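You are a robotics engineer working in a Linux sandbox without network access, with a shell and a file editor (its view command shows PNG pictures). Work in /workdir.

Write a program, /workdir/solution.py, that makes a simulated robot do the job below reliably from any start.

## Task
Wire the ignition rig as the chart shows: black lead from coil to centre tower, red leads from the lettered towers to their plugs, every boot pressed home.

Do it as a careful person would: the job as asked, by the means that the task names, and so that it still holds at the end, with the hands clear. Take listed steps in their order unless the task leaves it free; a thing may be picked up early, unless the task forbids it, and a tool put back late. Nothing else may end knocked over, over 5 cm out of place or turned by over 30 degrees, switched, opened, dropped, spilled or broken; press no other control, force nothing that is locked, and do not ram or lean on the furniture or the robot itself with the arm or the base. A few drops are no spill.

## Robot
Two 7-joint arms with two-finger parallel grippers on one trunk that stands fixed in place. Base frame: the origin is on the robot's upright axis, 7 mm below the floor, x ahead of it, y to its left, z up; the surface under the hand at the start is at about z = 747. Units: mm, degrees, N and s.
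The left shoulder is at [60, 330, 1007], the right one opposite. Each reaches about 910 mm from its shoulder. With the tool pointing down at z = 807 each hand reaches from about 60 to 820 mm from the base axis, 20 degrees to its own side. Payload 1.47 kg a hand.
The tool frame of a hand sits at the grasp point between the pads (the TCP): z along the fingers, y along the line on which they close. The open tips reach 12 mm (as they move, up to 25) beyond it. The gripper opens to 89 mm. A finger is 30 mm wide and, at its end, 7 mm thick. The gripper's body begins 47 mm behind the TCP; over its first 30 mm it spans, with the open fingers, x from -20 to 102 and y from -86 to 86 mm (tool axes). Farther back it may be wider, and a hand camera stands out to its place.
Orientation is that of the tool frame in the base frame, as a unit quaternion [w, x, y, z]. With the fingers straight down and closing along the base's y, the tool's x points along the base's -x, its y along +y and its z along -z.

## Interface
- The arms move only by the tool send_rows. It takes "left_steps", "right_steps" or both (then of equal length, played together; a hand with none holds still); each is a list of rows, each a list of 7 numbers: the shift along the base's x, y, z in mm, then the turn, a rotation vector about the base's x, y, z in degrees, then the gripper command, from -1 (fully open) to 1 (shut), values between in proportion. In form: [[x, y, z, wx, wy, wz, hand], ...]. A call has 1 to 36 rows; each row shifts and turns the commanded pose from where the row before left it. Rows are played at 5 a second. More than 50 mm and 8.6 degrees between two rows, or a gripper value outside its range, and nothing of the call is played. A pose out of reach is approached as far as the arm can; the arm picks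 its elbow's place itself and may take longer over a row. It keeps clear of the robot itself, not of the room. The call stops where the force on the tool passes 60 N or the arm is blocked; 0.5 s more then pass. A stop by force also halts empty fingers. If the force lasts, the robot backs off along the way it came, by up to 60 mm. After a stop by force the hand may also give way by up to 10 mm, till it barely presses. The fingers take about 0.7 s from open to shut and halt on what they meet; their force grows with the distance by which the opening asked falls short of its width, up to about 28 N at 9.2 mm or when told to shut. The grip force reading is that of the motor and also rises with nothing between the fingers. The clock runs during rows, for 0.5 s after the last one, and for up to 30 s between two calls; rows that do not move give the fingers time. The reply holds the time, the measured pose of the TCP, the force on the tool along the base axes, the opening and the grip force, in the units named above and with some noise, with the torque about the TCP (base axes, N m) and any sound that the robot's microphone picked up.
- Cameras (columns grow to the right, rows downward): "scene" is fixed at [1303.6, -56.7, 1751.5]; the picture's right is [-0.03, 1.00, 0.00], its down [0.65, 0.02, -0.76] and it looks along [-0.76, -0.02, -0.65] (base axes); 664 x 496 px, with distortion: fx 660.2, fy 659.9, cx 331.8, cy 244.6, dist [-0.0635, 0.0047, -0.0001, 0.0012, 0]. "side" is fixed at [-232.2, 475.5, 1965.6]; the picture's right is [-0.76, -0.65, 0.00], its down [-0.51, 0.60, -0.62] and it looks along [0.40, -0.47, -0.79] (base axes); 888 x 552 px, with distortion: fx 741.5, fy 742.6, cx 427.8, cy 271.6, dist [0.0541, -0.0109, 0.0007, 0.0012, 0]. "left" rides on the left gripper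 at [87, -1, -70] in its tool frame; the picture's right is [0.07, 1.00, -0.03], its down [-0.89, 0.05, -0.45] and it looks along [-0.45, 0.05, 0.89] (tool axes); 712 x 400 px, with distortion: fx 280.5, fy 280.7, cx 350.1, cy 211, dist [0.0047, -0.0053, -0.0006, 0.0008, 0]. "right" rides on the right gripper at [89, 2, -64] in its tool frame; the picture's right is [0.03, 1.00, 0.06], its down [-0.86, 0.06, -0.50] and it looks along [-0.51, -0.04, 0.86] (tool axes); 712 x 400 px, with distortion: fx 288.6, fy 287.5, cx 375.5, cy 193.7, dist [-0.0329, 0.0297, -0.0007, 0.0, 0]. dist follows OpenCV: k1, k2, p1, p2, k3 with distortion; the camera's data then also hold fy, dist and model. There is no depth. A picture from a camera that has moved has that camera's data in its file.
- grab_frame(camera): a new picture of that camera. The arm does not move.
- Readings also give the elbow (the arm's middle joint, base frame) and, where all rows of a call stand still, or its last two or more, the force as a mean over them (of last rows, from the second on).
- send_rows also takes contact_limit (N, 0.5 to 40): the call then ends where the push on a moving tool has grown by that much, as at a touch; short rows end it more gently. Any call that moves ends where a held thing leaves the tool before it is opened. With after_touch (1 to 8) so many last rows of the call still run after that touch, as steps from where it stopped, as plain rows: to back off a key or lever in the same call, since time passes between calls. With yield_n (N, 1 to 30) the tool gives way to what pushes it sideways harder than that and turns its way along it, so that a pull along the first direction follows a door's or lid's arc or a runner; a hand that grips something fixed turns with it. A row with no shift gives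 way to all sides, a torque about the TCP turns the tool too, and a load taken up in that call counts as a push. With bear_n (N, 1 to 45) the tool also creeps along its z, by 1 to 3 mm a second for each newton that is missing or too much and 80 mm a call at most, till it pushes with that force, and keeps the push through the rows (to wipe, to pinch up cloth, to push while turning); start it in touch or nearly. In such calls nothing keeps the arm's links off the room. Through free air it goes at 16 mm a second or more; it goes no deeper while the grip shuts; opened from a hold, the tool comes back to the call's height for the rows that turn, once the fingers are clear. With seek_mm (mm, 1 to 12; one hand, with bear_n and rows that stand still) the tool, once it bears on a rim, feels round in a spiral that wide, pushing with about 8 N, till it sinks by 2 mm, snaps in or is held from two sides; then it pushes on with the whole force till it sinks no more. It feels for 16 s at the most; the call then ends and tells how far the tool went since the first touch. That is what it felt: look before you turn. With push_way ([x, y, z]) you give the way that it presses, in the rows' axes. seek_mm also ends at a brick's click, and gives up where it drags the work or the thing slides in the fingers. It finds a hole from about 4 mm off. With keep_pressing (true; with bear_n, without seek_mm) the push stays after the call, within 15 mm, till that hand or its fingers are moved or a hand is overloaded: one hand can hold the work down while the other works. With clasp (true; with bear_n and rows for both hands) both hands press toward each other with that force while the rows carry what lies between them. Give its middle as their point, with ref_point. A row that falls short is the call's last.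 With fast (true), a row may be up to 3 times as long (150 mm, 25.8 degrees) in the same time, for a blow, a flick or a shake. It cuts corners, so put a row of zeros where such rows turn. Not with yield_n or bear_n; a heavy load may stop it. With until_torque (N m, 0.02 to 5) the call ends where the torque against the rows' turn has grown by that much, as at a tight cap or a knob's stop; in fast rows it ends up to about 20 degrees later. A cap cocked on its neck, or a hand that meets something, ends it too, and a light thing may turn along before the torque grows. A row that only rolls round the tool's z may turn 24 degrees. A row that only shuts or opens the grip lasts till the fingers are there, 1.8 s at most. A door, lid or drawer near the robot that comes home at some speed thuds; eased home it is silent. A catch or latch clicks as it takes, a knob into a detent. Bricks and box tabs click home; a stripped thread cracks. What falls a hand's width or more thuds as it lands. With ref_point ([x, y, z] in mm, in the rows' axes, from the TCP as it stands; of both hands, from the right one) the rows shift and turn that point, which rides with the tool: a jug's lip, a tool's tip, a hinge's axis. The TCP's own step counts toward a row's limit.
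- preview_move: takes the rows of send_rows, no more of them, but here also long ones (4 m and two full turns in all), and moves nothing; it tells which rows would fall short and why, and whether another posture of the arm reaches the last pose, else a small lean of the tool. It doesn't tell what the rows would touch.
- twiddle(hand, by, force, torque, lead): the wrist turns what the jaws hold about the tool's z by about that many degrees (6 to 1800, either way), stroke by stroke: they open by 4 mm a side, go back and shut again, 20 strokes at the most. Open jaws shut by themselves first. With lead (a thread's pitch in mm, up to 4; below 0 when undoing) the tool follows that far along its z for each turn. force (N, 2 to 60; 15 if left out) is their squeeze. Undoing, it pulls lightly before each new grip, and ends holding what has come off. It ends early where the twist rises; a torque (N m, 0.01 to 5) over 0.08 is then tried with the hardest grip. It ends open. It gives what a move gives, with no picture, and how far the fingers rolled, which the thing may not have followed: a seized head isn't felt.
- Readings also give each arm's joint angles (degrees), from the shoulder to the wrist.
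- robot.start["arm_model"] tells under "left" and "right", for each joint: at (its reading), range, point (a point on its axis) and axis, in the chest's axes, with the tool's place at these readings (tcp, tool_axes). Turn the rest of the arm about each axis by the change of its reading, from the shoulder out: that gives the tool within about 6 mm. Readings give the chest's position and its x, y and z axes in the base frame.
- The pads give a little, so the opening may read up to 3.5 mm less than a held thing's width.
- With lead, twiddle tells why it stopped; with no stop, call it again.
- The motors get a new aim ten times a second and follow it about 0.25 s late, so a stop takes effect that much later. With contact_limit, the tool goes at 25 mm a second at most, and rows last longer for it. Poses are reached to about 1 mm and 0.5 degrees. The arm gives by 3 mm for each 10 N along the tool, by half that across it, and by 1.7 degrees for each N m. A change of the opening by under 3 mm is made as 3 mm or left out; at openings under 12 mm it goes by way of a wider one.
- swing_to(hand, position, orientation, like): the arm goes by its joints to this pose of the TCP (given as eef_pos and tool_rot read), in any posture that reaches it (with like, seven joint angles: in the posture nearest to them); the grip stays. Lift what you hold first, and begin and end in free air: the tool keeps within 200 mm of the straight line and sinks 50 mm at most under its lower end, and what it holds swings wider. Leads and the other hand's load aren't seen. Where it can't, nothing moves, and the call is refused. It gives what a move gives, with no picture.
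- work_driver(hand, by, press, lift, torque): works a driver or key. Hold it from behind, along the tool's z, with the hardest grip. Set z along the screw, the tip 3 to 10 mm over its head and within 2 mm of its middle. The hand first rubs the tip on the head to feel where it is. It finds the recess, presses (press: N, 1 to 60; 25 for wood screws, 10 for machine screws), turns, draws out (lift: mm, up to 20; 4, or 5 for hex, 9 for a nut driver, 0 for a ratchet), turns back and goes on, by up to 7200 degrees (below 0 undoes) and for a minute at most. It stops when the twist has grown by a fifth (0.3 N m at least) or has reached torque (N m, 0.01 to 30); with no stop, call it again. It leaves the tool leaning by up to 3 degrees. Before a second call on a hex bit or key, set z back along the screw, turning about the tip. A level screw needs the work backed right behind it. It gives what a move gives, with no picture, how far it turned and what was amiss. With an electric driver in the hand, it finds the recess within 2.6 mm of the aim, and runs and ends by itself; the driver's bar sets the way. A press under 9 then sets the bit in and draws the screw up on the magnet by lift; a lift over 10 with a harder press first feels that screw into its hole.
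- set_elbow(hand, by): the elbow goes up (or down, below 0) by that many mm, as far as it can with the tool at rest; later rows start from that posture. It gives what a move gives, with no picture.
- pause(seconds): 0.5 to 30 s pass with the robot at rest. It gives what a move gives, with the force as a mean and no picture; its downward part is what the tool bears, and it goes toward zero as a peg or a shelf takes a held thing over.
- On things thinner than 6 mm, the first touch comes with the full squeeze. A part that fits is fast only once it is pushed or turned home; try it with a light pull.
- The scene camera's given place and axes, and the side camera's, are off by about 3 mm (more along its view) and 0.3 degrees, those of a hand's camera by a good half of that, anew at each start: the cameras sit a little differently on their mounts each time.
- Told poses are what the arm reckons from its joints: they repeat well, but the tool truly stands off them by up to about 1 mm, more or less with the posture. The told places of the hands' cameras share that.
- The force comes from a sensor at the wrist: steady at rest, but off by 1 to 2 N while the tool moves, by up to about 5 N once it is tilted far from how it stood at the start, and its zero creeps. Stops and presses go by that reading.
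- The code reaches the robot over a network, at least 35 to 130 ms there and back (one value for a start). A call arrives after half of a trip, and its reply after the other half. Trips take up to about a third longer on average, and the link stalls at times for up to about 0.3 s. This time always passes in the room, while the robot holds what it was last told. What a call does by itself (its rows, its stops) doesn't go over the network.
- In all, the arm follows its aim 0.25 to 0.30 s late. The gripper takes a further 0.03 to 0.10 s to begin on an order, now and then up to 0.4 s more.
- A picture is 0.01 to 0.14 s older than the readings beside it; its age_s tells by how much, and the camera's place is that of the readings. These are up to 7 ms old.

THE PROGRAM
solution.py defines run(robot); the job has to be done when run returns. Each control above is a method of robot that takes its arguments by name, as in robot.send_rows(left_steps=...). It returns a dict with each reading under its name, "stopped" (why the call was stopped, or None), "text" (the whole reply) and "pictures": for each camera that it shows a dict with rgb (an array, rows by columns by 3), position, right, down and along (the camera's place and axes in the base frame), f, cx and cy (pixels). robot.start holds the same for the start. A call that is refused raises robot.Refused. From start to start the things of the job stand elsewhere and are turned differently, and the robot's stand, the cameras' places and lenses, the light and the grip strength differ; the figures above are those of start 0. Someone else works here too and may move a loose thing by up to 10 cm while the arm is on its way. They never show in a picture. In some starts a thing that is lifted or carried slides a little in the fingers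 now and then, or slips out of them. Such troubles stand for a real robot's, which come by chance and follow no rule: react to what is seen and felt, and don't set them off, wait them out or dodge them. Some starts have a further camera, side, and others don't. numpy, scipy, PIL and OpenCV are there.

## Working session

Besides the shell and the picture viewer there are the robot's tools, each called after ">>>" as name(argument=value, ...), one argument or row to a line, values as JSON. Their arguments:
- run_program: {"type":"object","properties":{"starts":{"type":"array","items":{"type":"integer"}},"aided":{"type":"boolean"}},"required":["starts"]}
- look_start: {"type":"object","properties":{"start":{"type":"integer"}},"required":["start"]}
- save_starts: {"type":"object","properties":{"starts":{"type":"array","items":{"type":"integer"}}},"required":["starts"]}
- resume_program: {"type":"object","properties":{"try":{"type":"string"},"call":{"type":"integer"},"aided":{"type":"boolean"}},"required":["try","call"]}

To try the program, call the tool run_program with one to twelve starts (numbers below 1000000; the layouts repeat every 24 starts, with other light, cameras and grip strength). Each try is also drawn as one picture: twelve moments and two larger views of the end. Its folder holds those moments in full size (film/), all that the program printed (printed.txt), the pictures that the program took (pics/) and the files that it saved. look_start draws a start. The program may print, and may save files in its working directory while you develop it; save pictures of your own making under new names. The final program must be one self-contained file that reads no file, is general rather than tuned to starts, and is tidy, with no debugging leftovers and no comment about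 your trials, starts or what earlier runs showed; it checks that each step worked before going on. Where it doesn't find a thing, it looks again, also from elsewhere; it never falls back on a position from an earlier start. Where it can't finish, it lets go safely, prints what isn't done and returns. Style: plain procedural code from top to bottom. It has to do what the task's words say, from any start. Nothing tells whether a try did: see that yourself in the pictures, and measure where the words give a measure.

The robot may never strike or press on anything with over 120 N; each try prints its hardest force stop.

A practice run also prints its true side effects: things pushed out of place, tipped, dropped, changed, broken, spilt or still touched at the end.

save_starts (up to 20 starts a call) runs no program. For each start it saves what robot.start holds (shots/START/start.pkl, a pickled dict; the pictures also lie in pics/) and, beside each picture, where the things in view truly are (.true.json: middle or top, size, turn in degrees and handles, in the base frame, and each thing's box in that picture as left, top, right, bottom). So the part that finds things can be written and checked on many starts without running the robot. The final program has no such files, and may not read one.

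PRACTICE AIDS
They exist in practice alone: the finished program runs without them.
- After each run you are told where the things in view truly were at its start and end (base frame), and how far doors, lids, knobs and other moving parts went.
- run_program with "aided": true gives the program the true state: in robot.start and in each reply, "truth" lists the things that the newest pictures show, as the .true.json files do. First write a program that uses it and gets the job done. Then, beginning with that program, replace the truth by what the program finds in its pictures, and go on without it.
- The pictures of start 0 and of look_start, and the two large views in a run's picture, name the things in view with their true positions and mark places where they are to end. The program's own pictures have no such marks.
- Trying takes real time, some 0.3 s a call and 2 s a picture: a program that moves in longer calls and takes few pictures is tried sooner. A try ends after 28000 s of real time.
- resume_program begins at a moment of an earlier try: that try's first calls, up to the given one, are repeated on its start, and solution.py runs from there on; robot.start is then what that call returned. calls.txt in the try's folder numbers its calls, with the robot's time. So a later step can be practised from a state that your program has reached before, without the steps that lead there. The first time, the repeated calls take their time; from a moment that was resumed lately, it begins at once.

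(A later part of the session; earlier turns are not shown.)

```bash
cd /workdir/dev; cat parts/60_plan.py parts/70_hands.py
```

```text
# ---------------------------------------------------------------- choosing grips

def seat_of(terminal):
    """The boot (mouth, axis) as it sits when pressed home on this terminal."""
    axis = rig_direction(0) if terminal.isdigit() else -UP
    return np.array([from_rig(TERMINALS[terminal]) + SEAT_DEPTH * axis, axis])


def arch(terminal):
    """Balls round the finished lead that rises from this terminal, taken as a smooth bow."""
    (start, start_axis), (end, end_axis) = seat_of(terminal), seat_of(state["mate"][terminal])
    rise, fall = (125, 125) if COLOUR[terminal] == "black" else (180, 270)
    t = np.linspace(0, 1, 30)[:, None]
    points = ((1 - t) ** 2 * ((1 + 2 * t) * (start - BOOT_LENGTH * start_axis) - 3 * t * rise * start_axis)
              + t ** 2 * ((3 - 2 * t) * (end - BOOT_LENGTH * end_axis) - 3 * (1 - t) * fall * end_axis))
    return np.c_[points, 5 + rise / 2 * t * (1 - t)]


def obstacles(hand, arches=True):
    """Balls round what this hand must not touch."""
    shoulder = state["chest"] + state["model"][hand]["point"][0]
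    parts = [rig_balls(), arm_balls(OTHER[hand]) + (0, 0, 0, 10), rod(shoulder - 270 * UP, shoulder, 95)]
    for name in state["wired"]:
        mouth, axis = seat_of(name)
        parts += [rod(mouth - 7 * axis, mouth - 32 * axis, 9.5), rod(mouth - 40 * axis, mouth - 92 * axis, 5)]
        if arches and name in ("coil", *CAP_LABELS) and state["mate"][name] in state["wired"]:
            parts.append(arch(name))
    return np.vstack(parts)


def holding_pose(boot, sides, lean):
    """Tool poses that hold a boot, coming from these sides, with this angle between fingers and boot."""
    (mouth, axis), cos, sin = boot, np.cos(np.radians(lean)), np.sin(np.radians(lean))
    x, z = axis * sin - sides * cos, axis * cos + sides * sin
    corner = mouth - axis * (30 * sin + 1) + 7 * sides
    return corner + 15 * x - 25 * z, np.stack([x, np.cross(z, x), z], -1)


def run_up(terminal, sides):
    """Where the straight way to a terminal begins, from the seat; without a terminal, the way to a boot."""
    if terminal is None:
        return -35 * sides
    length = 50 if terminal.isdigit() else 80 if terminal in CAP_LABELS else 0
    return -(SEAT_DEPTH + 24) * seat_of(terminal)[1] - length * sides


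def holds(hand, boot, lean, loose, terminal=None):
    """The ways to hold a boot at this lean: their sides, joint angles and costs."""
    first = across(-UP if abs(boot[1][2]) < 0.99 else rig_direction(0), boot[1])
    sides = turn(np.arange(0, 360, 7.5)[:, None] * boot[1]) @ first
    positions, axes = holding_pose(boot, sides, lean)
    opening, solid = 22 if terminal else TAKE_OPENING, obstacles(hand, arches=not terminal)
    floor = table_clearance(hand, opening, positions, axes)
    gap = np.minimum(*[clearance(hand, opening, positions - back * axes[..., 2], axes, solid) for back in (0, 25)])
    soft = clearance(hand, opening, positions, axes, loose)
    costs = (np.maximum(12 - gap, 0) / 6) ** 2 + np.maximum(1 - floor, 0) + np.maximum(2 - soft, 0) / 2
    free = np.flatnonzero((gap > -3) & (floor > -5))
    index, joints, strain = postures(hand, positions[free], axes[free])
    index = free[index]
    strain += inverse(hand, (positions + run_up(terminal, sides))[index], axes[index], joints)[1] / 4
    links = forward(hand, joints)[2][:, 3:5]
    links = np.concatenate([links, links.mean(1, keepdims=True)], 1)
    room = np.minimum(links[..., 2] - state["rig"][2], np.min(norm(links[:, :, None] - solid[:, :3]) - solid[:, 3], -1))
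    good = (room.min(1) > 75) & np.isfinite(strain)
    return sides[index][good], joints[good], (costs[index] + strain)[good]


def swept_angle(hand, starts, ends):
    """How far the tool turns on the way from each of these postures to each of those."""
    way = np.linspace(*np.broadcast_arrays(starts[:, None], ends[None]), 7)
    axes = forward(hand, way.reshape(-1, 7))[1].reshape(way.shape[:3] + (9,))
    return np.degrees(np.arccos(np.clip((np.sum(axes[1:] * axes[:-1], -1) - 1) / 2, -1, 1))).sum(0)


def plan_grips(hands, boot, terminal, loose, extra=0.0, beyond=0):
    """Ways to take this boot, either direct to the terminal or only to lay it aside, each with its cost.

    With beyond, the "boot" is a piece of cable that far from the lead's end.
    """
    plans, loose = [], apart_from(loose, boot, beyond)
    extra += 9 * sum(norm(boot[0] - tried) < 15 for tried in state["tried"])
    liked = -UP if terminal.isdigit() else rig_direction(APPROACH[terminal])
    leans = {85: 0, 70: 1, 55: 4} if terminal.isdigit() or beyond else {45: 0, 55: 0.5, 68: 2, 85: 99}
    for hand, lean in itertools.product(hands, leans):
        sides, joints, costs = holds(hand, boot, lean, loose)
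        if not len(costs):
            continue
        plan = {"hand": hand, "lean": lean, "boot": boot, "terminal": terminal, "loose": loose, "beyond": beyond}
        aside = costs + (angle(sides, -UP) / 30) ** 2 + extra + 15
        i = aside.argmin()
        plans.append({**plan, "cost": aside[i], "side": sides[i], "joints": joints[i], "direct": False})
        if beyond:
            continue
        end_sides, end_joints, end_costs = holds(hand, seat_of(terminal), lean, loose[:0], terminal)
        if len(end_costs):
            total = (costs[:, None] + end_costs + (angle(end_sides, liked) / 30) ** 2 + leans[lean] + extra
                     + (swept_angle(hand, joints, end_joints) / 130) ** 2)
            i, j = np.unravel_index(total.argmin(), total.shape)
            plans.append({**plan, "cost": total[i, j], "side": sides[i], "joints": joints[i], "direct": True,
                          "end side": end_sides[j], "end joints": end_joints[j]})
    return plans


def cheapest(plans):
    require(plans, "no lead for it is in sight and in reach")
    return min(plans, key=lambda plan: plan["cost"])


def plan_drags(way, length, terminal, loose):
    """Ways to move a boot that is unseen or hard to reach by its cable, which ends this far along the way."""
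    u, _, z = to_rig(way).T
    beyond = length + BOOT_LENGTH - TRACE_STEP * np.arange(len(way))
    handy = np.flatnonzero((u > TABLE_EDGE + 25) & (u < -85) & (z > -10) & (z < 110) & (beyond > 65) & (beyond < 320))
    plans = []
    for index in handy[handy >= 3][::-4][:4]:
        place = np.maximum(way[index] - 4 * UP, (-np.inf, -np.inf, state["rig"][2] + 8))
        piece = np.array([place, unit(way[index] - way[index - 3])])
        plans += plan_grips(HANDS, piece, terminal, loose, 2 + beyond[index] / 60, beyond[index])
    return plans


def resting_places(plan):
    """Places and headings, in the rig's frame, where the held part of a lead could lie within easy reach."""
    mate = state["mate"][plan["terminal"]]
    if mate.isdigit() and mate in state["wired"]:
        radii, bends = grid(range(90, 250, 8), np.radians(range(70, 125, 5))).reshape(-1, 2).T
        headings = np.c_[-np.cos(bends), np.sin(bends), 0 * bends]
        straights = RED_CABLE + BOOT_LENGTH - 10 - plan["beyond"] - radii * bends
        places = (TERMINALS[mate] - 35 * AHEAD + radii[:, None] * np.c_[-np.sin(bends), 1 - np.cos(bends), 0 * bends]
                  + straights[:, None] * headings)
        return places[straights > -30], headings[straights > -30]
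    black = COLOUR[mate] == "black"
    spots = range(240, 340, 15) if black else range(-330 if mate in state["wired"] else -440, -240, 15)
    places = grid(range(-300, -130, 10), spots, [0]).reshape(-1, 3)
    headings = np.tile(LEFTWARD if black else -LEFTWARD, (len(places), 1))
    return places - plan["beyond"] * headings, headings


def resting_pose(plan):
    """The tool pose that lays the held lead down nearby, with its boot clear of the other leads."""
    places, headings = resting_places(plan)
    places[:, 2] = 9
    u, v, _ = (places + plan["beyond"] * headings).T
    astray = abs(u - np.clip(u, TABLE_EDGE + 50 + plan["beyond"] / 3, np.where(v > 260, -70, -140)))
    places, headings = from_rig(places), headings @ turn(state["rig"][3] * UP).T
    bodies = places[:, None] + (plan["beyond"] - np.arange(0, 61, 10))[:, None] * headings[:, None]
    room = np.minimum(cKDTree(plan["loose"][:, :2]).query(bodies[..., :2])[0].min(1), 40)
    positions, axes = holding_pose((places, headings), -UP, plan["lean"])
    strain = inverse(plan["hand"], positions, axes, np.tile(plan["joints"], (len(axes), 1)))[1]
    best = np.argmin(astray - room + norm(places - plan["boot"][0]) / 12 + 3 * np.minimum(strain, 100))
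    return positions[best], axes[best]


# ---------------------------------------------------------------- taking and seating boots

def close_views(plan):
    """Two pictures of the plan's boot, taken side by side from as near as there is room."""
    hand, (mouth, axis) = plan["hand"], plan["boot"]
    seat, camera_axes = state["camera"][hand]
    distances, tilts, shifts = grid((195, 225, 260, 300), (0, 15, -15, 30, -30), (0, 30, -30)).reshape(-1, 3).T
    along = unit(plan["side"] - UP)
    down = across(-axis, along)
    right = np.cross(down, along)
    frames = turn(tilts[:, None] * right) @ np.column_stack([right, down, along])
    axes = frames @ camera_axes
    middles = mouth - 22 * axis - distances[:, None] * frames[..., 2] + shifts[:, None] * right - axes @ seat
    costs = distances / 30 + abs(tilts) / 15 + abs(shifts) / 25
    for positions in (middles + 45 * right, middles - 45 * right):
        costs += inverse(hand, positions, axes, np.tile(plan["joints"], (len(axes), 1)))[1] / 2
        gaps = [clearance(hand, 89, positions + rise * UP, axes, obstacles(hand)) for rise in (0, 50, 100)]
        costs += np.maximum(20 - np.min(gaps, 0), 0)
    best = costs.argmin()
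    require(costs[best] < 30, "there is no room to look at the boot")
    travel(hand, middles[best] + 45 * right, axes[best], plan["joints"], free_height())
    set_opening(hand, 89)
    first = grab(hand)
    slide(hand, -90 * right, rest=2)
    return [shaded(first), shaded(grab(hand))]


def sight_closely(plan):
    """The plan's boot, measured from close by. A red one has to be where it was, or it may be a neighbour."""
    views, colour, (mouth, axis) = close_views(plan), COLOUR[plan["terminal"]], plan["boot"]
    middle, reach = to_rig(mouth - 20 * axis), np.array((70, 70, 15 if colour == "red" else 65))
    boots = find_boots(views, colour, middle - reach, middle + reach, 5)[0]
    boots, lengths, scores = refine_boots(views, colour, np.r_[boots, [plan["boot"]]], 60, sizing=0.5)
    moved, (aside, away) = boots[:, 0] - mouth, (9, 28) if colour == "red" else (70, 70)
    same = (abs(moved @ np.cross(axis, plan["side"])) < aside) & (norm(moved) < away) & (angle(boots[:, 1], axis) < 35)
    best = np.argmax(scores * same)
    note("close", plan["boot"], boots, lengths, scores, same, best)  #DEBUG
    require(same[best] and scores[best] > 0.5, "the boot is not where it was seen")
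    boot = boots[best]
    u, _, height = to_rig(boot[0] - 15 * boot[1])
    gap = height - 0.185 * lengths[best] - 10 * abs(boot[1, 2])
    if -5 < gap < 2.5 and u > TABLE_EDGE:
        boot[0, 2] -= 0.8 * gap
    return boot


def grips_one(plan):
    least, most = (3, 9) if plan["beyond"] else (14, 21)
    return least < reading(plan["hand"], "grip_width") < most


def require_held(hand):
    require(grips_one(state["held"][hand]), f"the lead has slipped in the {hand} hand")


def lower(hand, position, axes, side):
    """Go gently to this pose; gives how far short of it the fingers stay along their way down."""
    slide_to(hand, position, axes, pace=5, rest=1, contact_limit=12)
    note("short", (position - reading(hand, "eef_pos")) @ side, reading(hand, "force"))  #DEBUG
    return (position - reading(hand, "eef_pos")) @ side


def part_neighbours(hand, ahead, axes, side):
    """Set the shut fingers down ahead of a boot's mouth and open them there, to push other leads aside."""
    grab(hand)  #DEBUG
    slide(hand, -22 * side)
    set_opening(hand, 0)
    for offset in (0, 7, -7):
        slide_to(hand, ahead + offset * axes[:, 1] - 25 * side, axes)
        if lower(hand, ahead + offset * axes[:, 1], axes, side) < 2:
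            slide_to(hand, ahead - side, axes)
            break
    set_opening(hand, 46)
    set_opening(hand, 32)
    grab(hand)  #DEBUG


def let_go(hand):
    set_opening(hand, 40)
    slide(hand, 40 * UP - 30 * tool_pose(hand)[1][:, 2], pace=12)


def take(plan):
    """Grip the plan's boot and lift it, a little backwards so that the cable stays slack."""
    note("plan", plan)  #DEBUG
    state["tried"].append(plan["boot"][0])
    hand, boot = plan["hand"], plan["boot"] if plan["beyond"] else sight_closely(plan)
    if norm(boot[0] - plan["boot"][0]) > 15:
        plans = plan_grips([hand], boot, plan["terminal"], plan["loose"])
        plan.update(cheapest([other for other in plans if plan["direct"] or not other["direct"]]))
    side = across(plan["side"], boot[1])
    position, axes = holding_pose(boot, side, plan["lean"])
    opening = TAKE_OPENING + 10 * (to_rig(boot[0] - 20 * boot[1])[2] > 35)
    set_opening(hand, opening)
    travel(hand, position + run_up(None, side), axes, plan["joints"], free_height() if plan["beyond"] else 0)
    lowest = position - min(table_clearance(hand, opening, position[None], axes[None])[0], 0) * UP
    ahead = lowest + 42 * across(boot[1], UP)
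    if lower(hand, lowest, axes, side) > 2.5 and not plan["beyond"]:
        if clearance(hand, 46, [ahead], [axes], obstacles(hand))[0] > 3:
            part_neighbours(hand, ahead, axes, side)
            lower(hand, lowest, axes, side)
    set_opening(hand, 0)
    if not grips_one(plan):
        grab(hand)  #DEBUG
        let_go(hand)
        raise RuntimeError("the fingers caught no single lead")
    miss = reading(hand, "eef_pos") - position
    plan["shortfall"], state["held"][hand] = miss @ axes * (1, 0, 1), plan
    slide(hand, run_up(None, side) - (30 if plan["beyond"] else 12) * boot[1], pace=10)
    grab(hand)  #DEBUG
    note("held", hand, (boot[0] - position) @ axes - plan["shortfall"], plan["lean"], reading(hand, "grip_width"))  #DEBUG
    require_held(hand)
    require(plan["direct"], "the lead has to be laid aside first")
    require(miss @ side > -3.5, "the grip is too shallow to press with")


def snapped():
    return state["heard"].rfind("snap") > state["heard"].rfind("pop")


def find_post(hand, home, axes, side, axis):
    """Set the held boot on the post, trying beside the first aim where only its rim lands on the tip."""
    beside = np.cross(side, axis)
    for a, b in ((0, 0), (3.5, 0), (-3.5, 0), (0, 3.5), (0, -3.5), (7, 0), (-7, 0)):
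        aim = home + a * side + b * beside
        slide_to(hand, aim - (SEAT_DEPTH + 7) * axis, axes, pace=8, rest=1)
        require_held(hand)
        slide_to(hand, aim, axes, pace=2.5, contact_limit=7)
        depth = SEAT_DEPTH + (reading(hand, "eef_pos") - home) @ axis
        note("depth", a, b, depth, (reading(hand, "eef_pos") - aim) @ side, (reading(hand, "eef_pos") - aim) @ beside)  #DEBUG
        if depth > 2.5 or snapped():
            return True
        slide(hand, -6 * axis)
    return False


def press_home(hand, home, axes, axis, unloaded):
    """Push in short steps, keeping the boot straight, till it snaps and meets its stop; then ease off."""
    for _ in range(14):
        (position, tool), force = tool_pose(hand), reading(hand, "force") - unloaded
        note("push", (position - home) @ axis, -force @ axis)  #DEBUG
        if snapped() or -force @ axis > 46 or (position - home) @ axis > 7:
            break
        slide(hand, 2.5 * axis + 0.2 * (force - axis * (force @ axis)), turn_vector(axes @ tool.T), rest=2)
    if snapped():
        slide(hand, 6 * axis, pace=3, rest=2)
    for _ in range(4):
        force = reading(hand, "force") - unloaded
        if norm(force) > 5:
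            slide(hand, 0.35 * force, pace=5, rest=2)
    note("relaxed", (reading(hand, "eef_pos") - home) @ axis, reading(hand, "force") - unloaded, state["heard"])  #DEBUG


def seat_boot(plan):
    hand, terminal, side = plan["hand"], plan["terminal"], plan["end side"]
    axis = seat_of(terminal)[1]
    home, axes = holding_pose(seat_of(terminal), side, plan["lean"])
    home = home + axes @ plan["shortfall"]
    entry, hover = home + run_up(terminal, side), home - (SEAT_DEPTH + 12) * axis
    require_held(hand)
    travel(hand, entry, axes, plan["end joints"], to_rig(entry)[2])
    slide_to(hand, hover, axes, pace=12, rest=2)
    grab(hand)  #DEBUG
    note("held", hand, (seat_of(terminal)[0] - home) @ axes, plan["lean"], reading(hand, "grip_width"))  #DEBUG
    unloaded = reading(hand, "force")
    state["heard"] = state["heard"].replace("snap", "")
    if find_post(hand, home, axes, side, axis):
        press_home(hand, home, axes, axis, unloaded)
    if not snapped():
        grab(hand)  #DEBUG
        for position in (hover, entry):
            slide_to(hand, position, axes, pace=12)
        raise RuntimeError("the boot did not snap home")
    set_opening(hand, reading(hand, "grip_width") + 7)
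    state["wired"].append(terminal)
    del state["held"][hand]
    slide(hand, -20 * side - 10 * axes[:, 2], pace=8)
    slide(hand, -30 * side - 70 * axes[:, 2], pace=15)


def hold_ready(plan):
    """Hold the black lead's second boot before the rig, where the cable is slack from either terminal."""
    place = from_rig((-120, 145 if plan["terminal"] == "coil" else -20, 150))
    side = plan.get("end side", across(plan["side"], UP))
    travel(plan["hand"], *holding_pose((place, -UP), side, plan["lean"]), plan.get("end joints", plan["joints"]))


def lay_down(hand):
    """Let go of what this hand holds: on the table, or in the air if the black lead's other end is fixed."""
    plan = state["held"].pop(hand)
    hanging = COLOUR[plan["terminal"]] == "black" and (state["held"] or state["mate"][plan["terminal"]] in state["wired"])
    try:
        if reading(hand, "grip_width") > 3 and hanging:
            hold_ready(plan)
        elif reading(hand, "grip_width") > 3:
            position, axes = resting_pose(plan)
            height = to_rig(reading(hand, "eef_pos"))[2]
            rise = max(np.clip(50 + 0.7 * plan["beyond"], 80, 170) - height, 0)
            if plan["beyond"]:
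                slide(hand, rise * (UP - 0.5 * plan["boot"][1]), pace=8)
            travel(hand, position + 40 * UP, axes, plan["joints"], height + rise)
            slide_to(hand, position + axes @ plan["shortfall"], axes, pace=5, contact_limit=5)
    except RuntimeError as trouble:
        print(f"Laying the lead down: {trouble}.")
    let_go(hand)
```

```bash
cd /workdir/dev; cat parts/80_run.py; cat debug.py; cat build.sh
```

```text
# ---------------------------------------------------------------- the job

def begin(robot):
    start = robot.start
    state.update(robot=robot, reading=start, model=start["arm_model"], chest=np.array(start["chest position"]),
                 heard="", wired=[], held={}, done=False, camera={}, grip=dict.fromkeys(HANDS, -1),
                 mount=dict.fromkeys(HANDS, np.zeros(6)), rig=np.array([650, 0, 741, 0], float))
    for hand in HANDS:
        picture = robot.grab_frame(camera=hand)["pictures"][hand]
        position, axes = tool_pose(hand)
        state["camera"][hand] = ((picture["position"] - position) @ axes,
                                 np.array([picture[key] for key in ("right", "down", "along")]) @ axes)


def locate_rig(attempt):
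    """Find the rig in pictures from above, then measure it and the cameras' seats from close by."""
    table, (x, y) = 741, ((630, 0), (540, 70), (700, -60))[attempt % 3]
    state["rig"] = np.array([650, 0, table, 0], float)
    views = []
    for hand, eye_y in (("left", y + 40), ("right", y - 300), ("right", y - 80)):
        park(OTHER[hand])
        views += look(hand, np.array([x, eye_y, table + 390]), np.array([x - 60, 0.7 * eye_y, table]))
    require(views, "the table can't be seen")
    rig, score = search_rig(views)
    require(score > 0.3, "the rig is not in sight")
    state["rig"] = rig
    for hand in ("right", "left"):
        park(OTHER[hand])
        for eye, target, yaw in (((-20, -200, 300), (10, -170, 70), -40), ((-150, -60, 290), (0, -60, 80), 0),
                                 ((0, 10, 300), (0, -30, 90), 40), ((-10, -20, 300), (0, -40, 90), -45)):
            views += look(hand, from_rig(eye), from_rig(target), rig[3] + yaw)
    rig, mounts, count = fit_rig(views, rig)
    note("rig", rig, score, count, mounts)  #DEBUG
    require(count > 45, "too few of the rig's marks agree")
    state.update(rig=rig, mount=mounts)


def read_chart(attempt):
    park("left")
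    v = (-210, -120, -300)[attempt % 3]
    views = look("right", from_rig((-60 + 5 * attempt, v, 290)), from_rig((110, v, 70)), state["rig"][3])
    require(views, "the chart can't be seen")
    matches = match_numbers(views[0])
    towers, numbers = linear_sum_assignment(-matches)
    note("chart", numbers + 1, 100 * matches[towers, numbers])  #DEBUG
    require(np.all(matches[towers, numbers] > np.maximum(0.7, matches.max(1) - 0.02)), "the chart is not legible")
    pairs = [("coil", "centre")] + [(tower, str(number + 1)) for tower, number in zip("ABCD", numbers)]
    state["mate"] = {a: b for pair in pairs for a, b in (pair, pair[::-1])}


def survey(hand, attempt):
    """Pictures of the rig and the table before it; each attempt takes them from other places."""
    park(OTHER[hand])
    places = [(-150, 130, -150), (-310, 210, -280), (-310, -20, -220), (-310, -170, -310), (-150, -250, -180),
              (-150, -50, -270)]
    shift, views = (0, 50, -50)[attempt % 3], []
    for u, v, aim in places[::-SIDE[hand]]:
        eye = np.maximum(from_rig((u, v + shift, 400)), (NEAREST_EYE, -np.inf, -np.inf))
        views += look(hand, eye, from_rig((aim, 0.8 * v + shift, 0)), state["rig"][3])
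    require(len(views) > 2, "the table can't be seen")
    return [shaded(view) for view in views]


def check_seats(views):
    """Strike off the boots that have come off again; after a pop, less evidence of that is needed."""
    least = 0.55 if "pop" in state["heard"] else 0.25
    loose = [name for name in state["wired"] if seat_evidence(views, name) < least]
    state.update(heard="", wired=[name for name in state["wired"] if name not in loose])
    require(not loose, f"the boot on {', '.join(loose)} has come off")


def plan_black(hands, views, terminal, low, high, least):
    """Plans for the black boots seen between these corners with at least this score."""
    boots, scores = find_boots(views, "black", low, high, 8)
    note("boots", "black", boots, scores)  #DEBUG
    loose, plans = clutter(views), []
    for boot, score in zip(boots, scores):
        if score > max(least, scores[0] - 0.2):
            wrong_end = (boot[1] @ rig_direction(90) > 0) != (terminal == "coil")
            plans += plan_grips(hands, boot, terminal, loose, 20 * (scores[0] - score) + 12 * wrong_end)
    return plans


def plan_free_end(views, terminal, anchors, boots, costs, ways):
    """Plans for the far end of a lead that is seated at one end, given each such lead's way to each boot.

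    A boot that may belong to another lead is only laid aside, and an end out of sight is fetched by its cable.
    """
    own, loose = anchors.index(state["mate"][terminal]), clutter(views)
    padded = np.c_[costs, np.full((len(anchors), len(anchors)), 35.0)]
    ends = linear_sum_assignment(padded)[1]
    matched, found = padded[:, ends], ends < len(boots)
    rivals = matched[own] + matched[:, own] - matched[own, own] - matched.diagonal() < 5
    plans = []
    for lost in np.flatnonzero(rivals & ~found):
        claimed = [ways[other][ends[other]] for other in np.flatnonzero(found)]
        plain = trace_cable(views, seat_of(anchors[lost]), boots, claimed)[2]
        plans += plan_drags(plain, RED_CABLE, state["mate"][anchors[lost]], loose)
    if found[own] and not plans:
        plans = plan_grips(HANDS, boots[ends[own]], terminal, loose)
        plans = [plan for plan in plans if rivals.sum() == 1 or not plan["direct"]]
        if all(plan["cost"] > 18 for plan in plans):
            plans += plan_drags(ways[own][ends[own]], RED_CABLE, terminal, loose)
    return plans


def precedence(way):
    """A cost that orders unused leads: first those among the plugs or over the edge, then from the rig on."""
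    u, v, _ = to_rig(way).T
    urgent = ((u > -45) & (v < -95) & (v > -320)) | (u < TABLE_EDGE - 15)
    return -25 if urgent.any() else -u.mean() / 14


def plan_unused(views, terminal, boots, doubts, choices, loose):
    """Plans for an unused lead, best by its right end, so that the rest comes to lie before the towers."""
    plans, drags = [], []
    for index in choices:
        costs, ways, plain = trace_cable(views, boots[index], boots)
        paired = np.min(costs + doubts) + doubts[index] < 28
        way = ways[np.argmin(costs + doubts)] if paired else plain
        if not paired and (len(way) < 25 or doubts[index] > 1):
            continue
        leftward = (boots[index, 0] - way[-1]) @ rig_direction(90) > 0
        extra = 2 * doubts[index] + 5 * (not paired) + precedence(np.r_[boots[index, :1], way])
        plans += plan_grips(HANDS if leftward else ["right"], boots[index], terminal, loose, extra + 30 * leftward)
        drags.append((extra, way, RED_CABLE) if leftward else (extra, way[::-1], TRACE_STEP * (len(way) - 1)))
    for extra, way, length in sorted(drags, key=lambda drag: drag[0]):
        if all(plan["cost"] > extra + 18 for plan in plans):
            plans += [{**plan, "cost": plan["cost"] + extra} for plan in plan_drags(way, length, terminal, loose)]
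    return plans


def plan_red(views, terminal):
    boots, scores = find_boots(views, "red", (-480, -540, -10), (80, 480, 130), 20)
    boots, doubts = boots[scores > 0.42], 30 * np.maximum(0.75 - scores[scores > 0.42], 0)
    note("boots", "red", boots, scores)  #DEBUG
    anchors = [name for name in state["wired"] if state["mate"][name] not in state["wired"]]
    traces = [trace_cable(views, seat_of(name), boots) for name in anchors]
    costs = np.reshape([trace[0] for trace in traces], (len(anchors), len(boots)))
    if state["mate"][terminal] in anchors:
        note("pairs", anchors, costs + doubts, boots)  #DEBUG
        return plan_free_end(views, terminal, anchors, boots, costs + doubts, [trace[1] for trace in traces])
    choices = np.flatnonzero(np.all(costs > 30, 0))[:8]
    return plan_unused(views, terminal, boots, doubts, choices, clutter(views))


def hold_up(plan, place, axis):
    """Bring the held boot to this place and direction in the rig's frame, with the hand above it."""
    hand, axis = plan["hand"], turn(state["rig"][3] * UP) @ unit(axis)
    position, axes = holding_pose((from_rig(place), axis), across(-UP, axis), plan["lean"])
    _, joints, strain = postures(hand, position[None], axes[None])
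    require(len(joints), "the lead can't be held up")
    turning = swept_angle(hand, reading(hand, "joint angles")[None], joints)[0]
    travel(hand, position, axes, joints[np.argmin(strain + (turning / 70) ** 2)])
    require_held(hand)


def wire_black_lead(views):
    """The short lead is taken at both ends before either is seated: the left hand holds it up for the right."""
    first = cheapest(plan_black(["left"], views, "coil", (-420, -400, 0), (60, 400, 100), 0.5))
    take(first)
    hold_up(first, (-190, 250, 290), (0, 1, -0.3))
    for sway in (0, 0.22, -0.22, 0.4, -0.4):
        hold_up(first, (-200, 140, 145), (-sway, 0.5, -0.87))
        call("pause", seconds=3)
        views = []
        for eye in ((-280, -190, 340), (-140, -190, 340)):
            views += map(shaded, look("right", from_rig(eye), from_rig((-190, -80, 60)), state["rig"][3] - 70))
        plans = plan_black(["right"], views, "centre", (-330, -220, 0), (-40, 100, 160), 0.55)
        if plans:
            break
    second = cheapest(plans)
    take(second)
    hold_ready(second)
    seat_boot(first)
    park("left")
    seat_boot(second)


def wire_next(attempt):
    """Look everything over and seat the next boot, if one is missing."""
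    terminal = next((name for name in ORDER if name not in state["wired"]), "")
    views = survey("right" if terminal.isdigit() else "left", attempt)
    check_seats(views)
    if not terminal:
        state["done"] = True
    elif COLOUR[terminal] == "black" and state["mate"][terminal] not in state["wired"]:
        wire_black_lead(views)
    else:
        plan = cheapest(plan_red(views, terminal) if COLOUR[terminal] == "red" else
                        plan_black(HANDS, views, terminal, (-300, -260, 0), (120, 400, 220), 0.5))
        park(OTHER[plan["hand"]])
        take(plan)
        seat_boot(plan)


def persist(step):
    """Try a step till it works, laying down what is held after each failure."""
    state["tried"] = []
    for attempt in range(ATTEMPTS):
        try:
            return step(attempt)
        except RuntimeError as trouble:
            print(f"Looking again: {trouble}.")
            for hand in reversed(list(state["held"])):
                lay_down(hand)
                withdraw(hand)
    raise RuntimeError("no attempt worked")


def withdraw(hand):
    try:
        park(hand)
    except RuntimeError as trouble:
        print(f"Withdrawing: {trouble}.")


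def run(robot):
    begin(robot)
    try:
        persist(locate_rig)
        persist(read_chart)
        for _ in range(2 * len(ORDER)):
            if not state["done"]:
                persist(wire_next)
    except RuntimeError as trouble:
        print(f"Giving up: {trouble}.")
    for hand in HANDS:
        withdraw(hand)
    missing = [name for name in ORDER if name not in state["wired"]]
    print("Every boot is home." if state["done"] else f"Not done: {', '.join(missing) or 'the last check'}.")

# ---------------------------------------------------------------- development only
import pickle, traceback, time
np.set_printoptions(precision=1, suppress=True, linewidth=220)
LOG = {"views": [], "calls": [], "notes": []}
def log(control, arguments, reply):
    hand = arguments.get("hand") or ("left" if "left_steps" in arguments else "right")
    rows = arguments.get(hand + "_steps")
    what = np.sum(rows, 0)[:6] if rows else np.array(arguments.get("like", []))
    LOG["calls"].append(f"{len(LOG['calls']) + len(LOG['views']) + 3} t={reply['clock']} {control} {hand} {what} "
                        f"{ {k: v for k, v in arguments.items() if k in ('contact_limit', 'bear_n', 'seek_mm')} } -> {reply[hand + '_eef_pos']} F{reply[hand + '_force']} "
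                        f"w{reply[hand + '_grip_width']} q{np.array(reply[hand + '_joint angles']).astype(int)} {reply['stopped'] or ''} {reply.get('heard', '')}")
    if reply.get("heard") not in (None, "snap") or (reply["stopped"] and "contact_limit" not in arguments):
        print(" !!", LOG["calls"][-1].split()[0], control, hand, (reply["stopped"] or "")[:70], reply.get("heard", ""), end="")
def log_view(view, reply):
    view["index"] = len(LOG["views"])
    view["call"] = len(LOG["calls"]) + len(LOG["views"]) + 3
    view["truth"] = reply.get("truth")
    view["tool"] = tool_pose(view["hand"])
    view["reading"] = {k: v for k, v in state["reading"].items() if k.startswith(("left", "right"))}
    view["width"] = reading(view["hand"], "grip_width")
    view["where"] = "/".join(f.name for f in traceback.extract_stack()[-5:-2])
    view["wired"] = list(state["wired"])
    LOG["views"].append({**view, "rgb": None, "hidden": cv2.imencode(".png", view["hidden"])[1]})
def truth_leads(views):
    leads = []
    for view in views:
        things = view["truth"] or []
        for t in things:
            if "corners" in t and "lead" in t["name"]:
                ends = np.unique(np.array(t["corners"]), axis=0)
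                for b in things:
                    if "boot" in b["name"] and b["name"][:3] == t["name"][:3]:
                        c = np.array(b["centre"]); d = norm(ends - c)
                        if abs(d.min() - b["size"][2] * 0.455) < 2:
                            a = unit(c - ends[d.argmin()])
                            leads.append((t["name"][:3], np.array([c + a * b["size"][2] / 2, a]), np.array(t["corners"])))
    out = []
    for l in leads[::-1]:
        if all(norm(l[1][0] - o[1][0]) > 6 for o in out):
            out.append(l)
    return out
def nearest_truth(point, n=1):
    return min(truth_leads(LOG["views"][-n:]), key=lambda l: norm(l[1][0] - point), default=None)
def say(*a):
    print("", *a, end="")
def note(kind, *data):
    LOG["notes"].append((kind, len(LOG["views"]), *data))
    n = len(LOG["calls"]) + len(LOG["views"]) + 2
    if kind == "rig":
        say("rig", data[0].astype(int), round(float(data[1]), 2), data[2])
    elif kind == "chart":
        say("chart", data[0], int(data[1].min()))
    elif kind == "boots" and data[0] == "black":
        say("bl", *[f"{s:.2f}" for s in data[2][:3]])
    elif kind == "pairs":
        anchors, costs, boots = data
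        for name, c, e in zip(anchors, costs, linear_sum_assignment(np.c_[costs, np.full((4, 4), 35.)[:len(costs)]])[1]):
            l = nearest_truth(boots[e][0], 6) if e < len(boots) else None
            wrong = l and norm(l[2] - seat_of(name)[0] + 43 * seat_of(name)[1]).min() > 15
            if e >= len(boots) or wrong or c[e] > 18:
                say(f"{name}>" + (f"{c[e]:.0f}" if e < len(boots) else "none") + ("WRONG" if wrong else ""))
    elif kind == "plan":
        p = data[0]
        say(f"\n{n}", p["terminal"], p["hand"][0] + str(p["lean"]), f"c{p['cost']:.0f}", "" if p["direct"] else f"ASIDE{p['beyond']}", to_rig(p["boot"][0]).astype(int))
    elif kind == "close":
        prior, boots, lengths, scores, same, best = data
        l = nearest_truth(boots[best][0])
        say(f"s{scores[best]:.2f}", f"m{norm(boots[best][0] - prior[0]):.0f}", f"e{norm(boots[best][0] - l[1][0]):.0f}" if l else "")
    elif kind == "held":
        p, R = tool_pose(data[0]); l = nearest_truth(p + R @ data[1])
        text = f"w{data[3]:.0f}"
        if l:
            a = l[1][1] @ R; e = (l[1][0] - p) @ R - data[1]; s, c = np.sin(np.radians(data[2])), np.cos(np.radians(data[2]))
            text += f"({e[0] * s + e[2] * c:.0f},{e[2] * s - e[0] * c:.0f},{np.degrees(np.arctan2(a[0], a[2])) - data[2]:.0f})"
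        f = norm(reading(data[0], "force"))
        say(text + (f"F{f:.0f}" if f > 4 else ""))
    elif kind == "short":
        say(f"sh{data[0]:.0f}")
    elif kind == "depth":
        say(f"d{data[2]:.0f}"); LOG["push"] = 0
    elif kind == "push":
        LOG["push"] = max(LOG["push"], data[1])
    elif kind == "relaxed":
        say(f"{LOG['push']:.0f}N@{data[0]:.0f}", data[2].replace("snap", "!"))
    elif kind == "seated" and data[1] < 0.65:
        say("seated", data[0], f"{data[1]:.2f}")
plain_run = run
def run(robot):
    try:
        plain_run(robot)
    except Exception:
        print(traceback.format_exc())
    print("END clock", state["reading"]["clock"], "cpu", round(time.process_time()), "wired", list(state["wired"]))
    LOG["state"] = {k: v for k, v in state.items() if k in ("rig", "mount", "model", "chest", "camera", "wired", "mate")}
    pickle.dump(LOG, open("log.pkl", "wb"))
    open("moves.txt", "w").write("\n".join(LOG["calls"]))
    print(" " * 3000)
#!/bin/bash
cd /workdir/dev
case $1 in
 aided) cat parts/*.py aided.py debug.py > ../solution.py;;
 debug) cat parts/*.py debug.py > ../solution.py;;
 final) cat parts/*.py | grep -v '#DEBUG' > ../solution.py;;
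esac
python3 -m pyflakes ../solution.py 2>/dev/null || python3 -m py_compile ../solution.py
wc -l ../solution.py
```

```bash
cd /workdir/dev; cat off.py; cat t14.py; cat top.py; cat show.py; cat pr.sh; cat resume.py; ls /workdir; ls /workdir/tries 2>/dev/null | tail -30
```

```text
import glob,pickle,sys,time,os
sys.path.insert(0,'/workdir/dev')
for f in sorted(glob.glob('/workdir/dev/parts/*.py')): exec(compile(open(f).read(),f,'exec'))
from mont import mont
np.set_printoptions(precision=1,suppress=True,linewidth=200)
def oldview(h,c,r):
    v={k:c[k] for k in('rgb','f','fy','cx','cy','dist')}
    v.update(hand=h,told=(c['position'],np.array([c['right'],c['down'],c['along']])),hidden=np.zeros(c['rgb'].shape[:2],np.uint8))
    return remounted(v,np.zeros(6))
def load_run(d):
    d='/workdir/runs/'+d; L=pickle.load(open(d+'/log.pkl','rb')); state.update(L['state'])
    files=sorted([f for f in glob.glob(d+'/pics/*.png') if not os.path.basename(f).startswith('000_')],key=lambda f:int(os.path.basename(f).split('_')[0]))[-len(L['views']):]
    assert len(files)==len(L['views']),(len(files),len(L['views']))
    for v,f in zip(L['views'],files):
        v['rgb']=cv2.imread(f)[...,::-1].copy(); v['hidden']=cv2.imdecode(v['hidden'],0); v['file']=f
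    return L
def bgr(v): return v['rgb'][...,::-1].copy()
def note(*a): pass
_s=open('/workdir/dev/debug.py').read(); exec(_s[_s.index('def truth_leads'):_s.index('def nearest_truth')])
def groups(L,key):
    out=[];prev=None
    for v in L['views']:
        if key in v['where']:
            if prev is not None and v['index']==prev+1: out[-1].append(v)
            else: out.append([v])
            prev=v['index']
    return out
def at(L,call):
    v=[v for v in L['views'] if v['call']<=call][-1]; state['reading']=v['reading']; state['wired']=list(v['wired']); state['held']={}; return v
def notes(L,kind): return [(L['views'][n[1]-1]['call'],)+n[2:] for n in L['notes'] if n[0]==kind]
def surveys(L):
    out=[]
    for g in groups(L,'survey'):
        ends=sorted({n[1] for n in L['notes'] if n[0] in('seated','boots') and g[0]['index']<n[1]<=g[-1]['index']+1})
        a=g[0]['index']
        for e in ends:
            if e-a>2: out.append(L['views'][a:e])
            a=e
    return out
from off import *
def parked():
    state['reading']=dict(state['reading'])
    for h in HANDS:
        p=np.array([330.,SIDE[h]*490,1070]); R=turn(SIDE[h]*30*UP)@turn(-12*LEFTWARD)@np.diag([1,-1,-1]); q=inverse(h,p,R,np.array([0.,0,0,110,0,80,0]))[0][0]
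        state['reading'].update({h+'_eef_pos':p,h+'_tool_rot':np.roll(Rotation.from_matrix(R).as_quat(),1),h+'_joint angles':q})
if __name__=='__main__':
  L=load_run(sys.argv[1]); state['tried']=[]
  for g in surveys(L):
    if len(sys.argv)>2 and str(g[-1]['call']) not in sys.argv[2:]: continue
    at(L,g[-1]['call']); parked(); views=[shaded(v) for v in g]; t=time.time()
    term=next((n for n in ORDER if n not in state['wired']),None)
    if not term: break
    ps=plan_red(views,term) if len(term)==1 else plan_black(['left'],views,term,(-420,-400,0),(60,400,100),0.5)
    for p in sorted(ps,key=lambda p:p['cost'])[:1 if len(sys.argv)!=3 else 6]:
        print(g[-1]['call'],term,p['hand'],p['lean'],round(p['cost'],1),p['direct'],p['beyond'],to_rig(p['boot'][0]),p['joints'].astype(int),to_rig(resting_pose(p)[0]),round(time.time()-t,1))
from off import *
# top.py cols run call call ... : table mosaic (rig frame, u up, v left) of the survey ending at/before each call
ims=[];lab=[]
for a in sys.argv[2:]:
    if '_' in a: L=load_run(a); d=a; S=surveys(L); continue
    for g in (S if a=='all' else [[g for g in S if g[0]['call']<=int(a)][-1]]):
        pts=from_rig(grid(np.arange(90,-420,-2.),np.arange(450,-560,-2.),[8])[:,:,0])
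        im=np.zeros(pts.shape[:2]+(3,),np.uint8); best=np.full(pts.shape[:2],1e9)
        for v in g:
            px=project(v,pts); dist=norm(pts-v['position'])+1e4*resample(v['hidden'],px,9)
            m=dist<best; im[m]=resample(bgr(v),px)[m]; best=np.minimum(best,dist)
        ims.append(np.uint8(np.clip(im*(150/np.percentile(im[...,2],70)),0,255))); lab.append(f"{d[9:]} {g[-1]['call']} {''.join(n for n in g[0]['wired'] if len(n)==1)}")
mont(ims,int(sys.argv[1]),'../v/a.png',min(1,3/int(sys.argv[1])),lab)
from off import *
# show.py cols scale run call call ... [run call ...]; a call 'a-b' is a range
ims=[];lab=[]
for a in sys.argv[3:]:
    if '_' in a: L=load_run(a); d=a; continue
    lo,hi=map(int,(a.split('-')*2)[:2])
    for v in L['views']:
        if lo<=v['call']<=hi: ims.append(bgr(v)); lab.append(f"{d[4:]} {v['call']} {to_rig(v['position']).astype(int)}")
mont(ims,int(sys.argv[1]),'../v/a.png',float(sys.argv[2]),lab)
#!/bin/bash
for d in /workdir/runs/$1*; do echo -n "== ${d##*/}"; grep -v '^ *$' $d/printed.txt | grep -v '\^\^\|robot_link\|self._answer\|plain_run' | sed 's/  */ /g; s/\[ /[/g; s/-0\b/0/g; s/File "solution.py", //; s/ wired \[.*//' | if [ "$2" = all ]; then cat; else grep -Ev '^[0-9]+ [a-zA-Z0-9]+ [lr][0-9]+ c[0-9]+ \[[-0-9 ]*\] s0.[789][0-9] m[0-9] (e[0-3] )?sh-?[0-2]( w[12][0-9](\([-0-9,]*\))?| d([5-9]|1[0-3])| [12]?[0-9]N@-?[0-3] !| bl 0.[789][0-9]( -?0.[0-9]+)*)* *$'; fi | cut -c1-${3:-330}; done
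from off import *
# resume.py run call : append a hook to solution.py that restores what the program knew at that call
import base64
L=load_run(sys.argv[1]); call=int(sys.argv[2]); v=[v for v in L['views'] if v['call']>=call][0]
s={k:L['state'][k] for k in('rig','mount','mate','model','chest')}; s['wired']=list(v['wired']); print(s['wired'])
open('/workdir/solution.py','a').write(f'''
import base64
RESUME = pickle.loads(base64.b64decode({base64.b64encode(pickle.dumps(s))!r}))
plain_begin = begin
def begin(robot):
    robot.start.setdefault("arm_model", RESUME["model"]); robot.start.setdefault("chest position", RESUME["chest"])
    plain_begin(robot); state.update(RESUME)
locate_rig = read_chart = lambda attempt: None
''')
__pycache__
dev
pics
runs
shots
solution.py
start0
v
```

```bash
cd /workdir/dev; ./pr.sh 017 all 260 | grep -A40 -E "start(253|261)" | head -90
```

```text
== 017_start253 rig [583 21 744 -7] 0.65 100 chart [1 3 4 2] 85 bl 0.82 0.78 0.35 
72 coil l45 c1 [-113 270 9] s0.83 m2 e1 sh0 w18(1,-1,-1) bl 0.89 0.42 0.34 
95 centre r45 c1 [-176 -88 35] s0.92 m0 e1 sh0 w19(1,1,-2) w18(1,-3,6) d5 15N@-2 ! w19(1,0,-2) d3 18N@-2 ! 
168 1 r85 c18 [-204 -383 9] s0.88 m2 e1 sh0 w18(-1,2,-6) w18(-1,0,-3) d7 8N@-1 ! 
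213 2 r70 c24 [-228 -436 9] s0.87 m2 e1 sh0 w18(0,2,-4) !! 228 swing_to right stopped (right hand): the held thing left the tool; the commanded pose thudLooking again: the right arm was stopped: stopped (right hand): the held thing left the tool; the commanded
249 2 r85 c20 [-173 -383 10] s0.88 m2 e1 sh0 w18(0,1,-2) !! 265 swing_to right thud, thud, thud w18(-1,-2,5) d9 12N@0 thud, thud, thud! 
294 3 r85 c17 [-76 -343 17] s0.88 m9 e2 sh1 w19(1,0,0)Looking again: the grip is too shallow to press with.
330 3 r85 c10 [-155 -352 10] s0.88 m2 e1 sh1 w18(0,0,-1) w18(-2,-1,0) d8 17N@0 !Looking again: no lead for it is in sight and in reach.
Looking again: no lead for it is in sight and in reach.
Looking again: no lead for it is in sight and in reach.
Looking again: no lead for it is in sight and in reach.
Looking again: no lead for it is in sight and in reach.
Looking again: no lead for it is in sight and in reach.
Looking again: no lead for it is in sight and in reach.
Giving up: no attempt worked.
Not done: 4, C, B, D, A.
END clock 673.0 cpu 92
== 017_start254 rig [623 33 743 0] 0.69 104 chart [1 3 4 2] 86 bl 0.71 0.67 0.37 
77 coil l45 c1 [-115 208 5] s0.86 m5 e2 sh0 w16(2,0,0) bl 0.81 0.25 0.24 
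100 centre r45 c1 [-213 -101 75] s0.89 m3 e2 sh-1 w17(1,2,-4) w16(3,-2,1) d9 12N@-1 ! w17(0,2,-4) d6 8N@1 ! 
171 1 r85 c12 [-125 -244 7] s0.88 m3 e2 sh0 w16(0,0,-1) w16(-1,1,-3) d10 7N@0 ! 
223 2 r85 c14 [-200 -314 9] s0.87 m2 e2 sh0 w16(-1,0,-1) w16(-1,1,-3) d11 10N@0 ! 
271 3 r85 c20 [-240 -322 6] s0.88 m2 e2 sh0 w16(-1,1,0) w16(-1,0,0) d11 9N@1 ! 
320 4 r85 c22 [-313 -244 7] s0.87 m2 e2 sh0 w16(0,0,0) w16(0,0,0) d11 6N@1 ! 
369 C r45 c7 [-253 134 10] s0.63 m3 e2 sh0 w17(1,0,5) w17(15,10,-3) d10 10N@0 ! 
420 B l45 c9 [-283 174 7] s0.87 m1 e1 sh1 w17(0,0,0) w17(1,-2,3) d10 10N@1 ! 
466 D l45 c7 [-196 220 7] s0.87 m3 e1 sh4 sh0 sh1 w17(-1,0,-2) REFUSED left [35 -8 -8 138 6 35 125] [48 5 0 138 71 -18 128] [504 48 920] : it found no way there; nothing moved rows: None 1 [-64 -9 103 147 22 -13 176] w17(-1,-3,3) d11 8N@2 ! 
521 A l45 c2 [-133 296 7] s0.86 m3 e1 sh1 w17(0,0,-2) w17(1,-2,0) d10 6N@1 !Every boot is home.
END clock 772.8 cpu 75
== 017_start257 rig [546 44 740 0] 0.6 89 chart [1 3 4 2] 86 bl 0.80 0.64 0.54 
73 coil l45 c2 [-139 124 8] s0.86 m1 e1 sh0 w18(-1,-1,-1) bl 0.81 0.49 0.45 
96 centre r45 c1 [-192 -89 37] s0.84 m1 e1 sh0 w19(-1,-1,-1) w18(-1,-2,0) d9 8N@0 ! w18(-1,-2,1) d9 15N@0 ! 
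160 1 r85 c14 [-94 -351 8] s0.86 m2 e3 sh-1 w18(-1,1,-3) w18(-1,-1,0) d6 11N@0 ! 
206 2 r85 c19 [-183 -420 9] s0.85 m1 e2 sh-1 w18(0,-1,0) w18(0,-2,0) d10 9N@-1 ! 
251 3 r85 c22 [-212 -327 9] s0.86 m1 e2 sh0 w18(-1,-1,0) w18(0,-1,0) d9 11N@0 ! 
297 4 r70 c22 [-296 -337 11] s0.84 m2 e1 sh0 w18(-1,-1,-1) w18(0,-1,0) d9 9N@0 ! 
347 C l45 c5 [-253 126 13] s0.87 m3 e1 sh1 w18(-1,0,-1) w18(-1,0,-2) d10 8N@1 ! 
395 B l45 c11 [-223 194 12] s0.85 m3 e2 sh7 sh0 sh1 w18(-2,-1,1) w18(-2,-3,4) d11 8N@2 ! 
450 D l45 c5 [-175 239 12] s0.87 m1 e2 sh0 w18(-1,0,-1) REFUSED left [38 -18 -9 149 7 36 130] [57 -3 0 150 75 -25 132] [428 58 916] : it found no way there; nothing moved rows: None 1 [-13 -16 63 159 33 -13 176] w18(-1,-1,0) d10 9N@1 ! 
497 A l45 c2 [-99 284 11] s0.85 m1 e1 sh0 w18(-1,0,-1) w18(-1,-3,4) d10 7N@0 !Every boot is home.
END clock 749.2 cpu 74
--
== 017_start261 rig [555 14 736 -4] 0.55 90 chart [1 3 4 2] 86 bl 0.75 0.45 0.44 
72 coil l55 c2 [-82 245 4] s0.73 m4 e2 sh0 w16(1,0,-3) bl 0.34 0.32 0.32 bl 0.39 0.37 0.33 bl 0.38 0.33 0.33 bl 0.51 0.46 0.43 bl 0.36 0.33 0.33Looking again: no lead for it is in sight and in reach.
 bl 0.72 0.66 0.50 
147 coil l45 c1 [-156 300 6] s0.66 m6 e10 sh1 w17(0,-8,2)Looking again: the grip is too shallow to press with.
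 bl 0.73 0.67 0.55 
183 coil l45 c10 [-157 300 7] s0.68 m8 e12 sh1 w16(0,-12,8)Looking again: the grip is too shallow to press with.
 bl 0.74 0.67 0.50 
217 coil l45 c17 [-250 -13 9] s0.78 m2 e1 sh0 w16(0,-2,1) bl 0.49 0.33 0.30 bl 0.35 0.33 0.32 bl 0.38 0.33 0.32 bl 0.37 0.32 0.32 bl 0.33 0.33 0.32Looking again: no lead for it is in sight and in reach.
 REFUSED left [52 -16 0 148 -32 86 -165] [47 0 0 153 -34 65 -167] [283 248 807] : it found no way there; nothing moved rows: None 1 [138 -51 -89 148 -62 102 -175] bl 0.78 0.65 0.31 
298 coil l45 c4 [-308 245 5] s0.86 m5 e3 sh0 w16(0,-1,0) bl 0.41 0.33 0.32 bl 0.34 0.33 0.32 bl 0.35 0.33 0.32 bl 0.36 0.32 0.32 bl 0.38 0.32 0.32Looking again: no lead for it is in sight and in reach.
 bl 0.79 0.59 0.57 
376 coil l45 c1 [-291 239 5] s0.78 m3 e1 sh0 w16(0,-3,1) bl 0.42 0.41 0.32 bl 0.37 0.34 0.34 bl 0.42 0.35 0.33 bl 0.37 0.33 0.32 bl 0.41 0.33 0.32Looking again: no lead for it is in sight and in reach.
 bl 0.79 0.66 0.49 
451 coil l45 c10 [-290 239 4] s0.77 m5 e1 sh0 w16(0,-1,-2) bl 0.51 0.33 0.31 bl 0.41 0.36 0.34 bl 0.33 0.33 0.33 bl 0.32 0.32 0.32 bl 0.40 0.34 0.32Looking again: no lead for it is in sight and in reach.
Giving up: no attempt worked.
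Not done: coil, centre, 1, 2, 3, 4, C, B, D, A.
END clock 748.9 cpu 51
== 017_start262 rig [591 137 731 1] 0.53 96 chart [1 3 4 2] 87 bl 0.90 0.84 
74 coil l45 c2 [-111 173 11] s0.90 m2 e2 sh1 w18(1,1,-4) bl 0.91 0.32 0.28 
97 centre r45 c1 [-202 -88 42] s0.92 m1 e2 sh-1 w18(1,1,-3) w18(1,-2,1) d4 19N@-1 ! w18(1,1,-2) d5 21N@-1 ! 
181 1 r85 c14 [-104 -358 8] s0.88 m2 e1 sh-1 w18(0,1,-1) w18(-1,0,0) d5 21N@0 ! 
239 2 r85 c19 [-287 -252 15] s0.70 m3 e2 sh0 w18(0,2,-2) w18(0,2,-3) d5 18N@-1 ! 
297 3 r85 c17 [-232 -479 10] s0.86 m2 e1 sh0 w18(0,0,-1) w18(1,1,-3) d8 18N@0 ! 
355 4 r85 c23 [-250 -337 11] s0.88 m4 e1 sh1 w18(-1,0,-2) w18(0,1,-3) d6 17N@0 ! 3>21 
407 C l45 c6 [-301 114 11] s0.88 m2 e2 sh7 sh0 sh1 w18(-2,0,0) w18(-1,0,0) d9 21N@2 ! 
470 B l55 c12 [-264 152 1] s0.68 m13 e2 sh3 sh2 sh-2 w19(-1,0,-2) w19(-1,-2,2) d8 19N@2 ! 
536 D r45 c3 [-156 244 11] s0.87 m3 e2 sh1 w19(2,0,-2)F4 w19(2,-1,0) d5 18N@-1 ! 
595 A l45 c3 [-221 281 11] s0.87 m2 e1 sh0 w18(0,1,-1) w18(0,-1,2) d7 19N@2 !Every boot is home.
END clock 915.4 cpu 74
```

```bash
cd /workdir/dev; python3 show.py 3 0.75 017_start261 79-125 | tail -2; ls ../runs/017_start261/film | head -20
```

```text
00_0s.png
01_34s.png
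02_56s.png
03_93s.png
04_134s.png
05_191s.png
06_239s.png
07_331s.png
08_456s.png
09_596s.png
10_660s.png
11_749s.png
```

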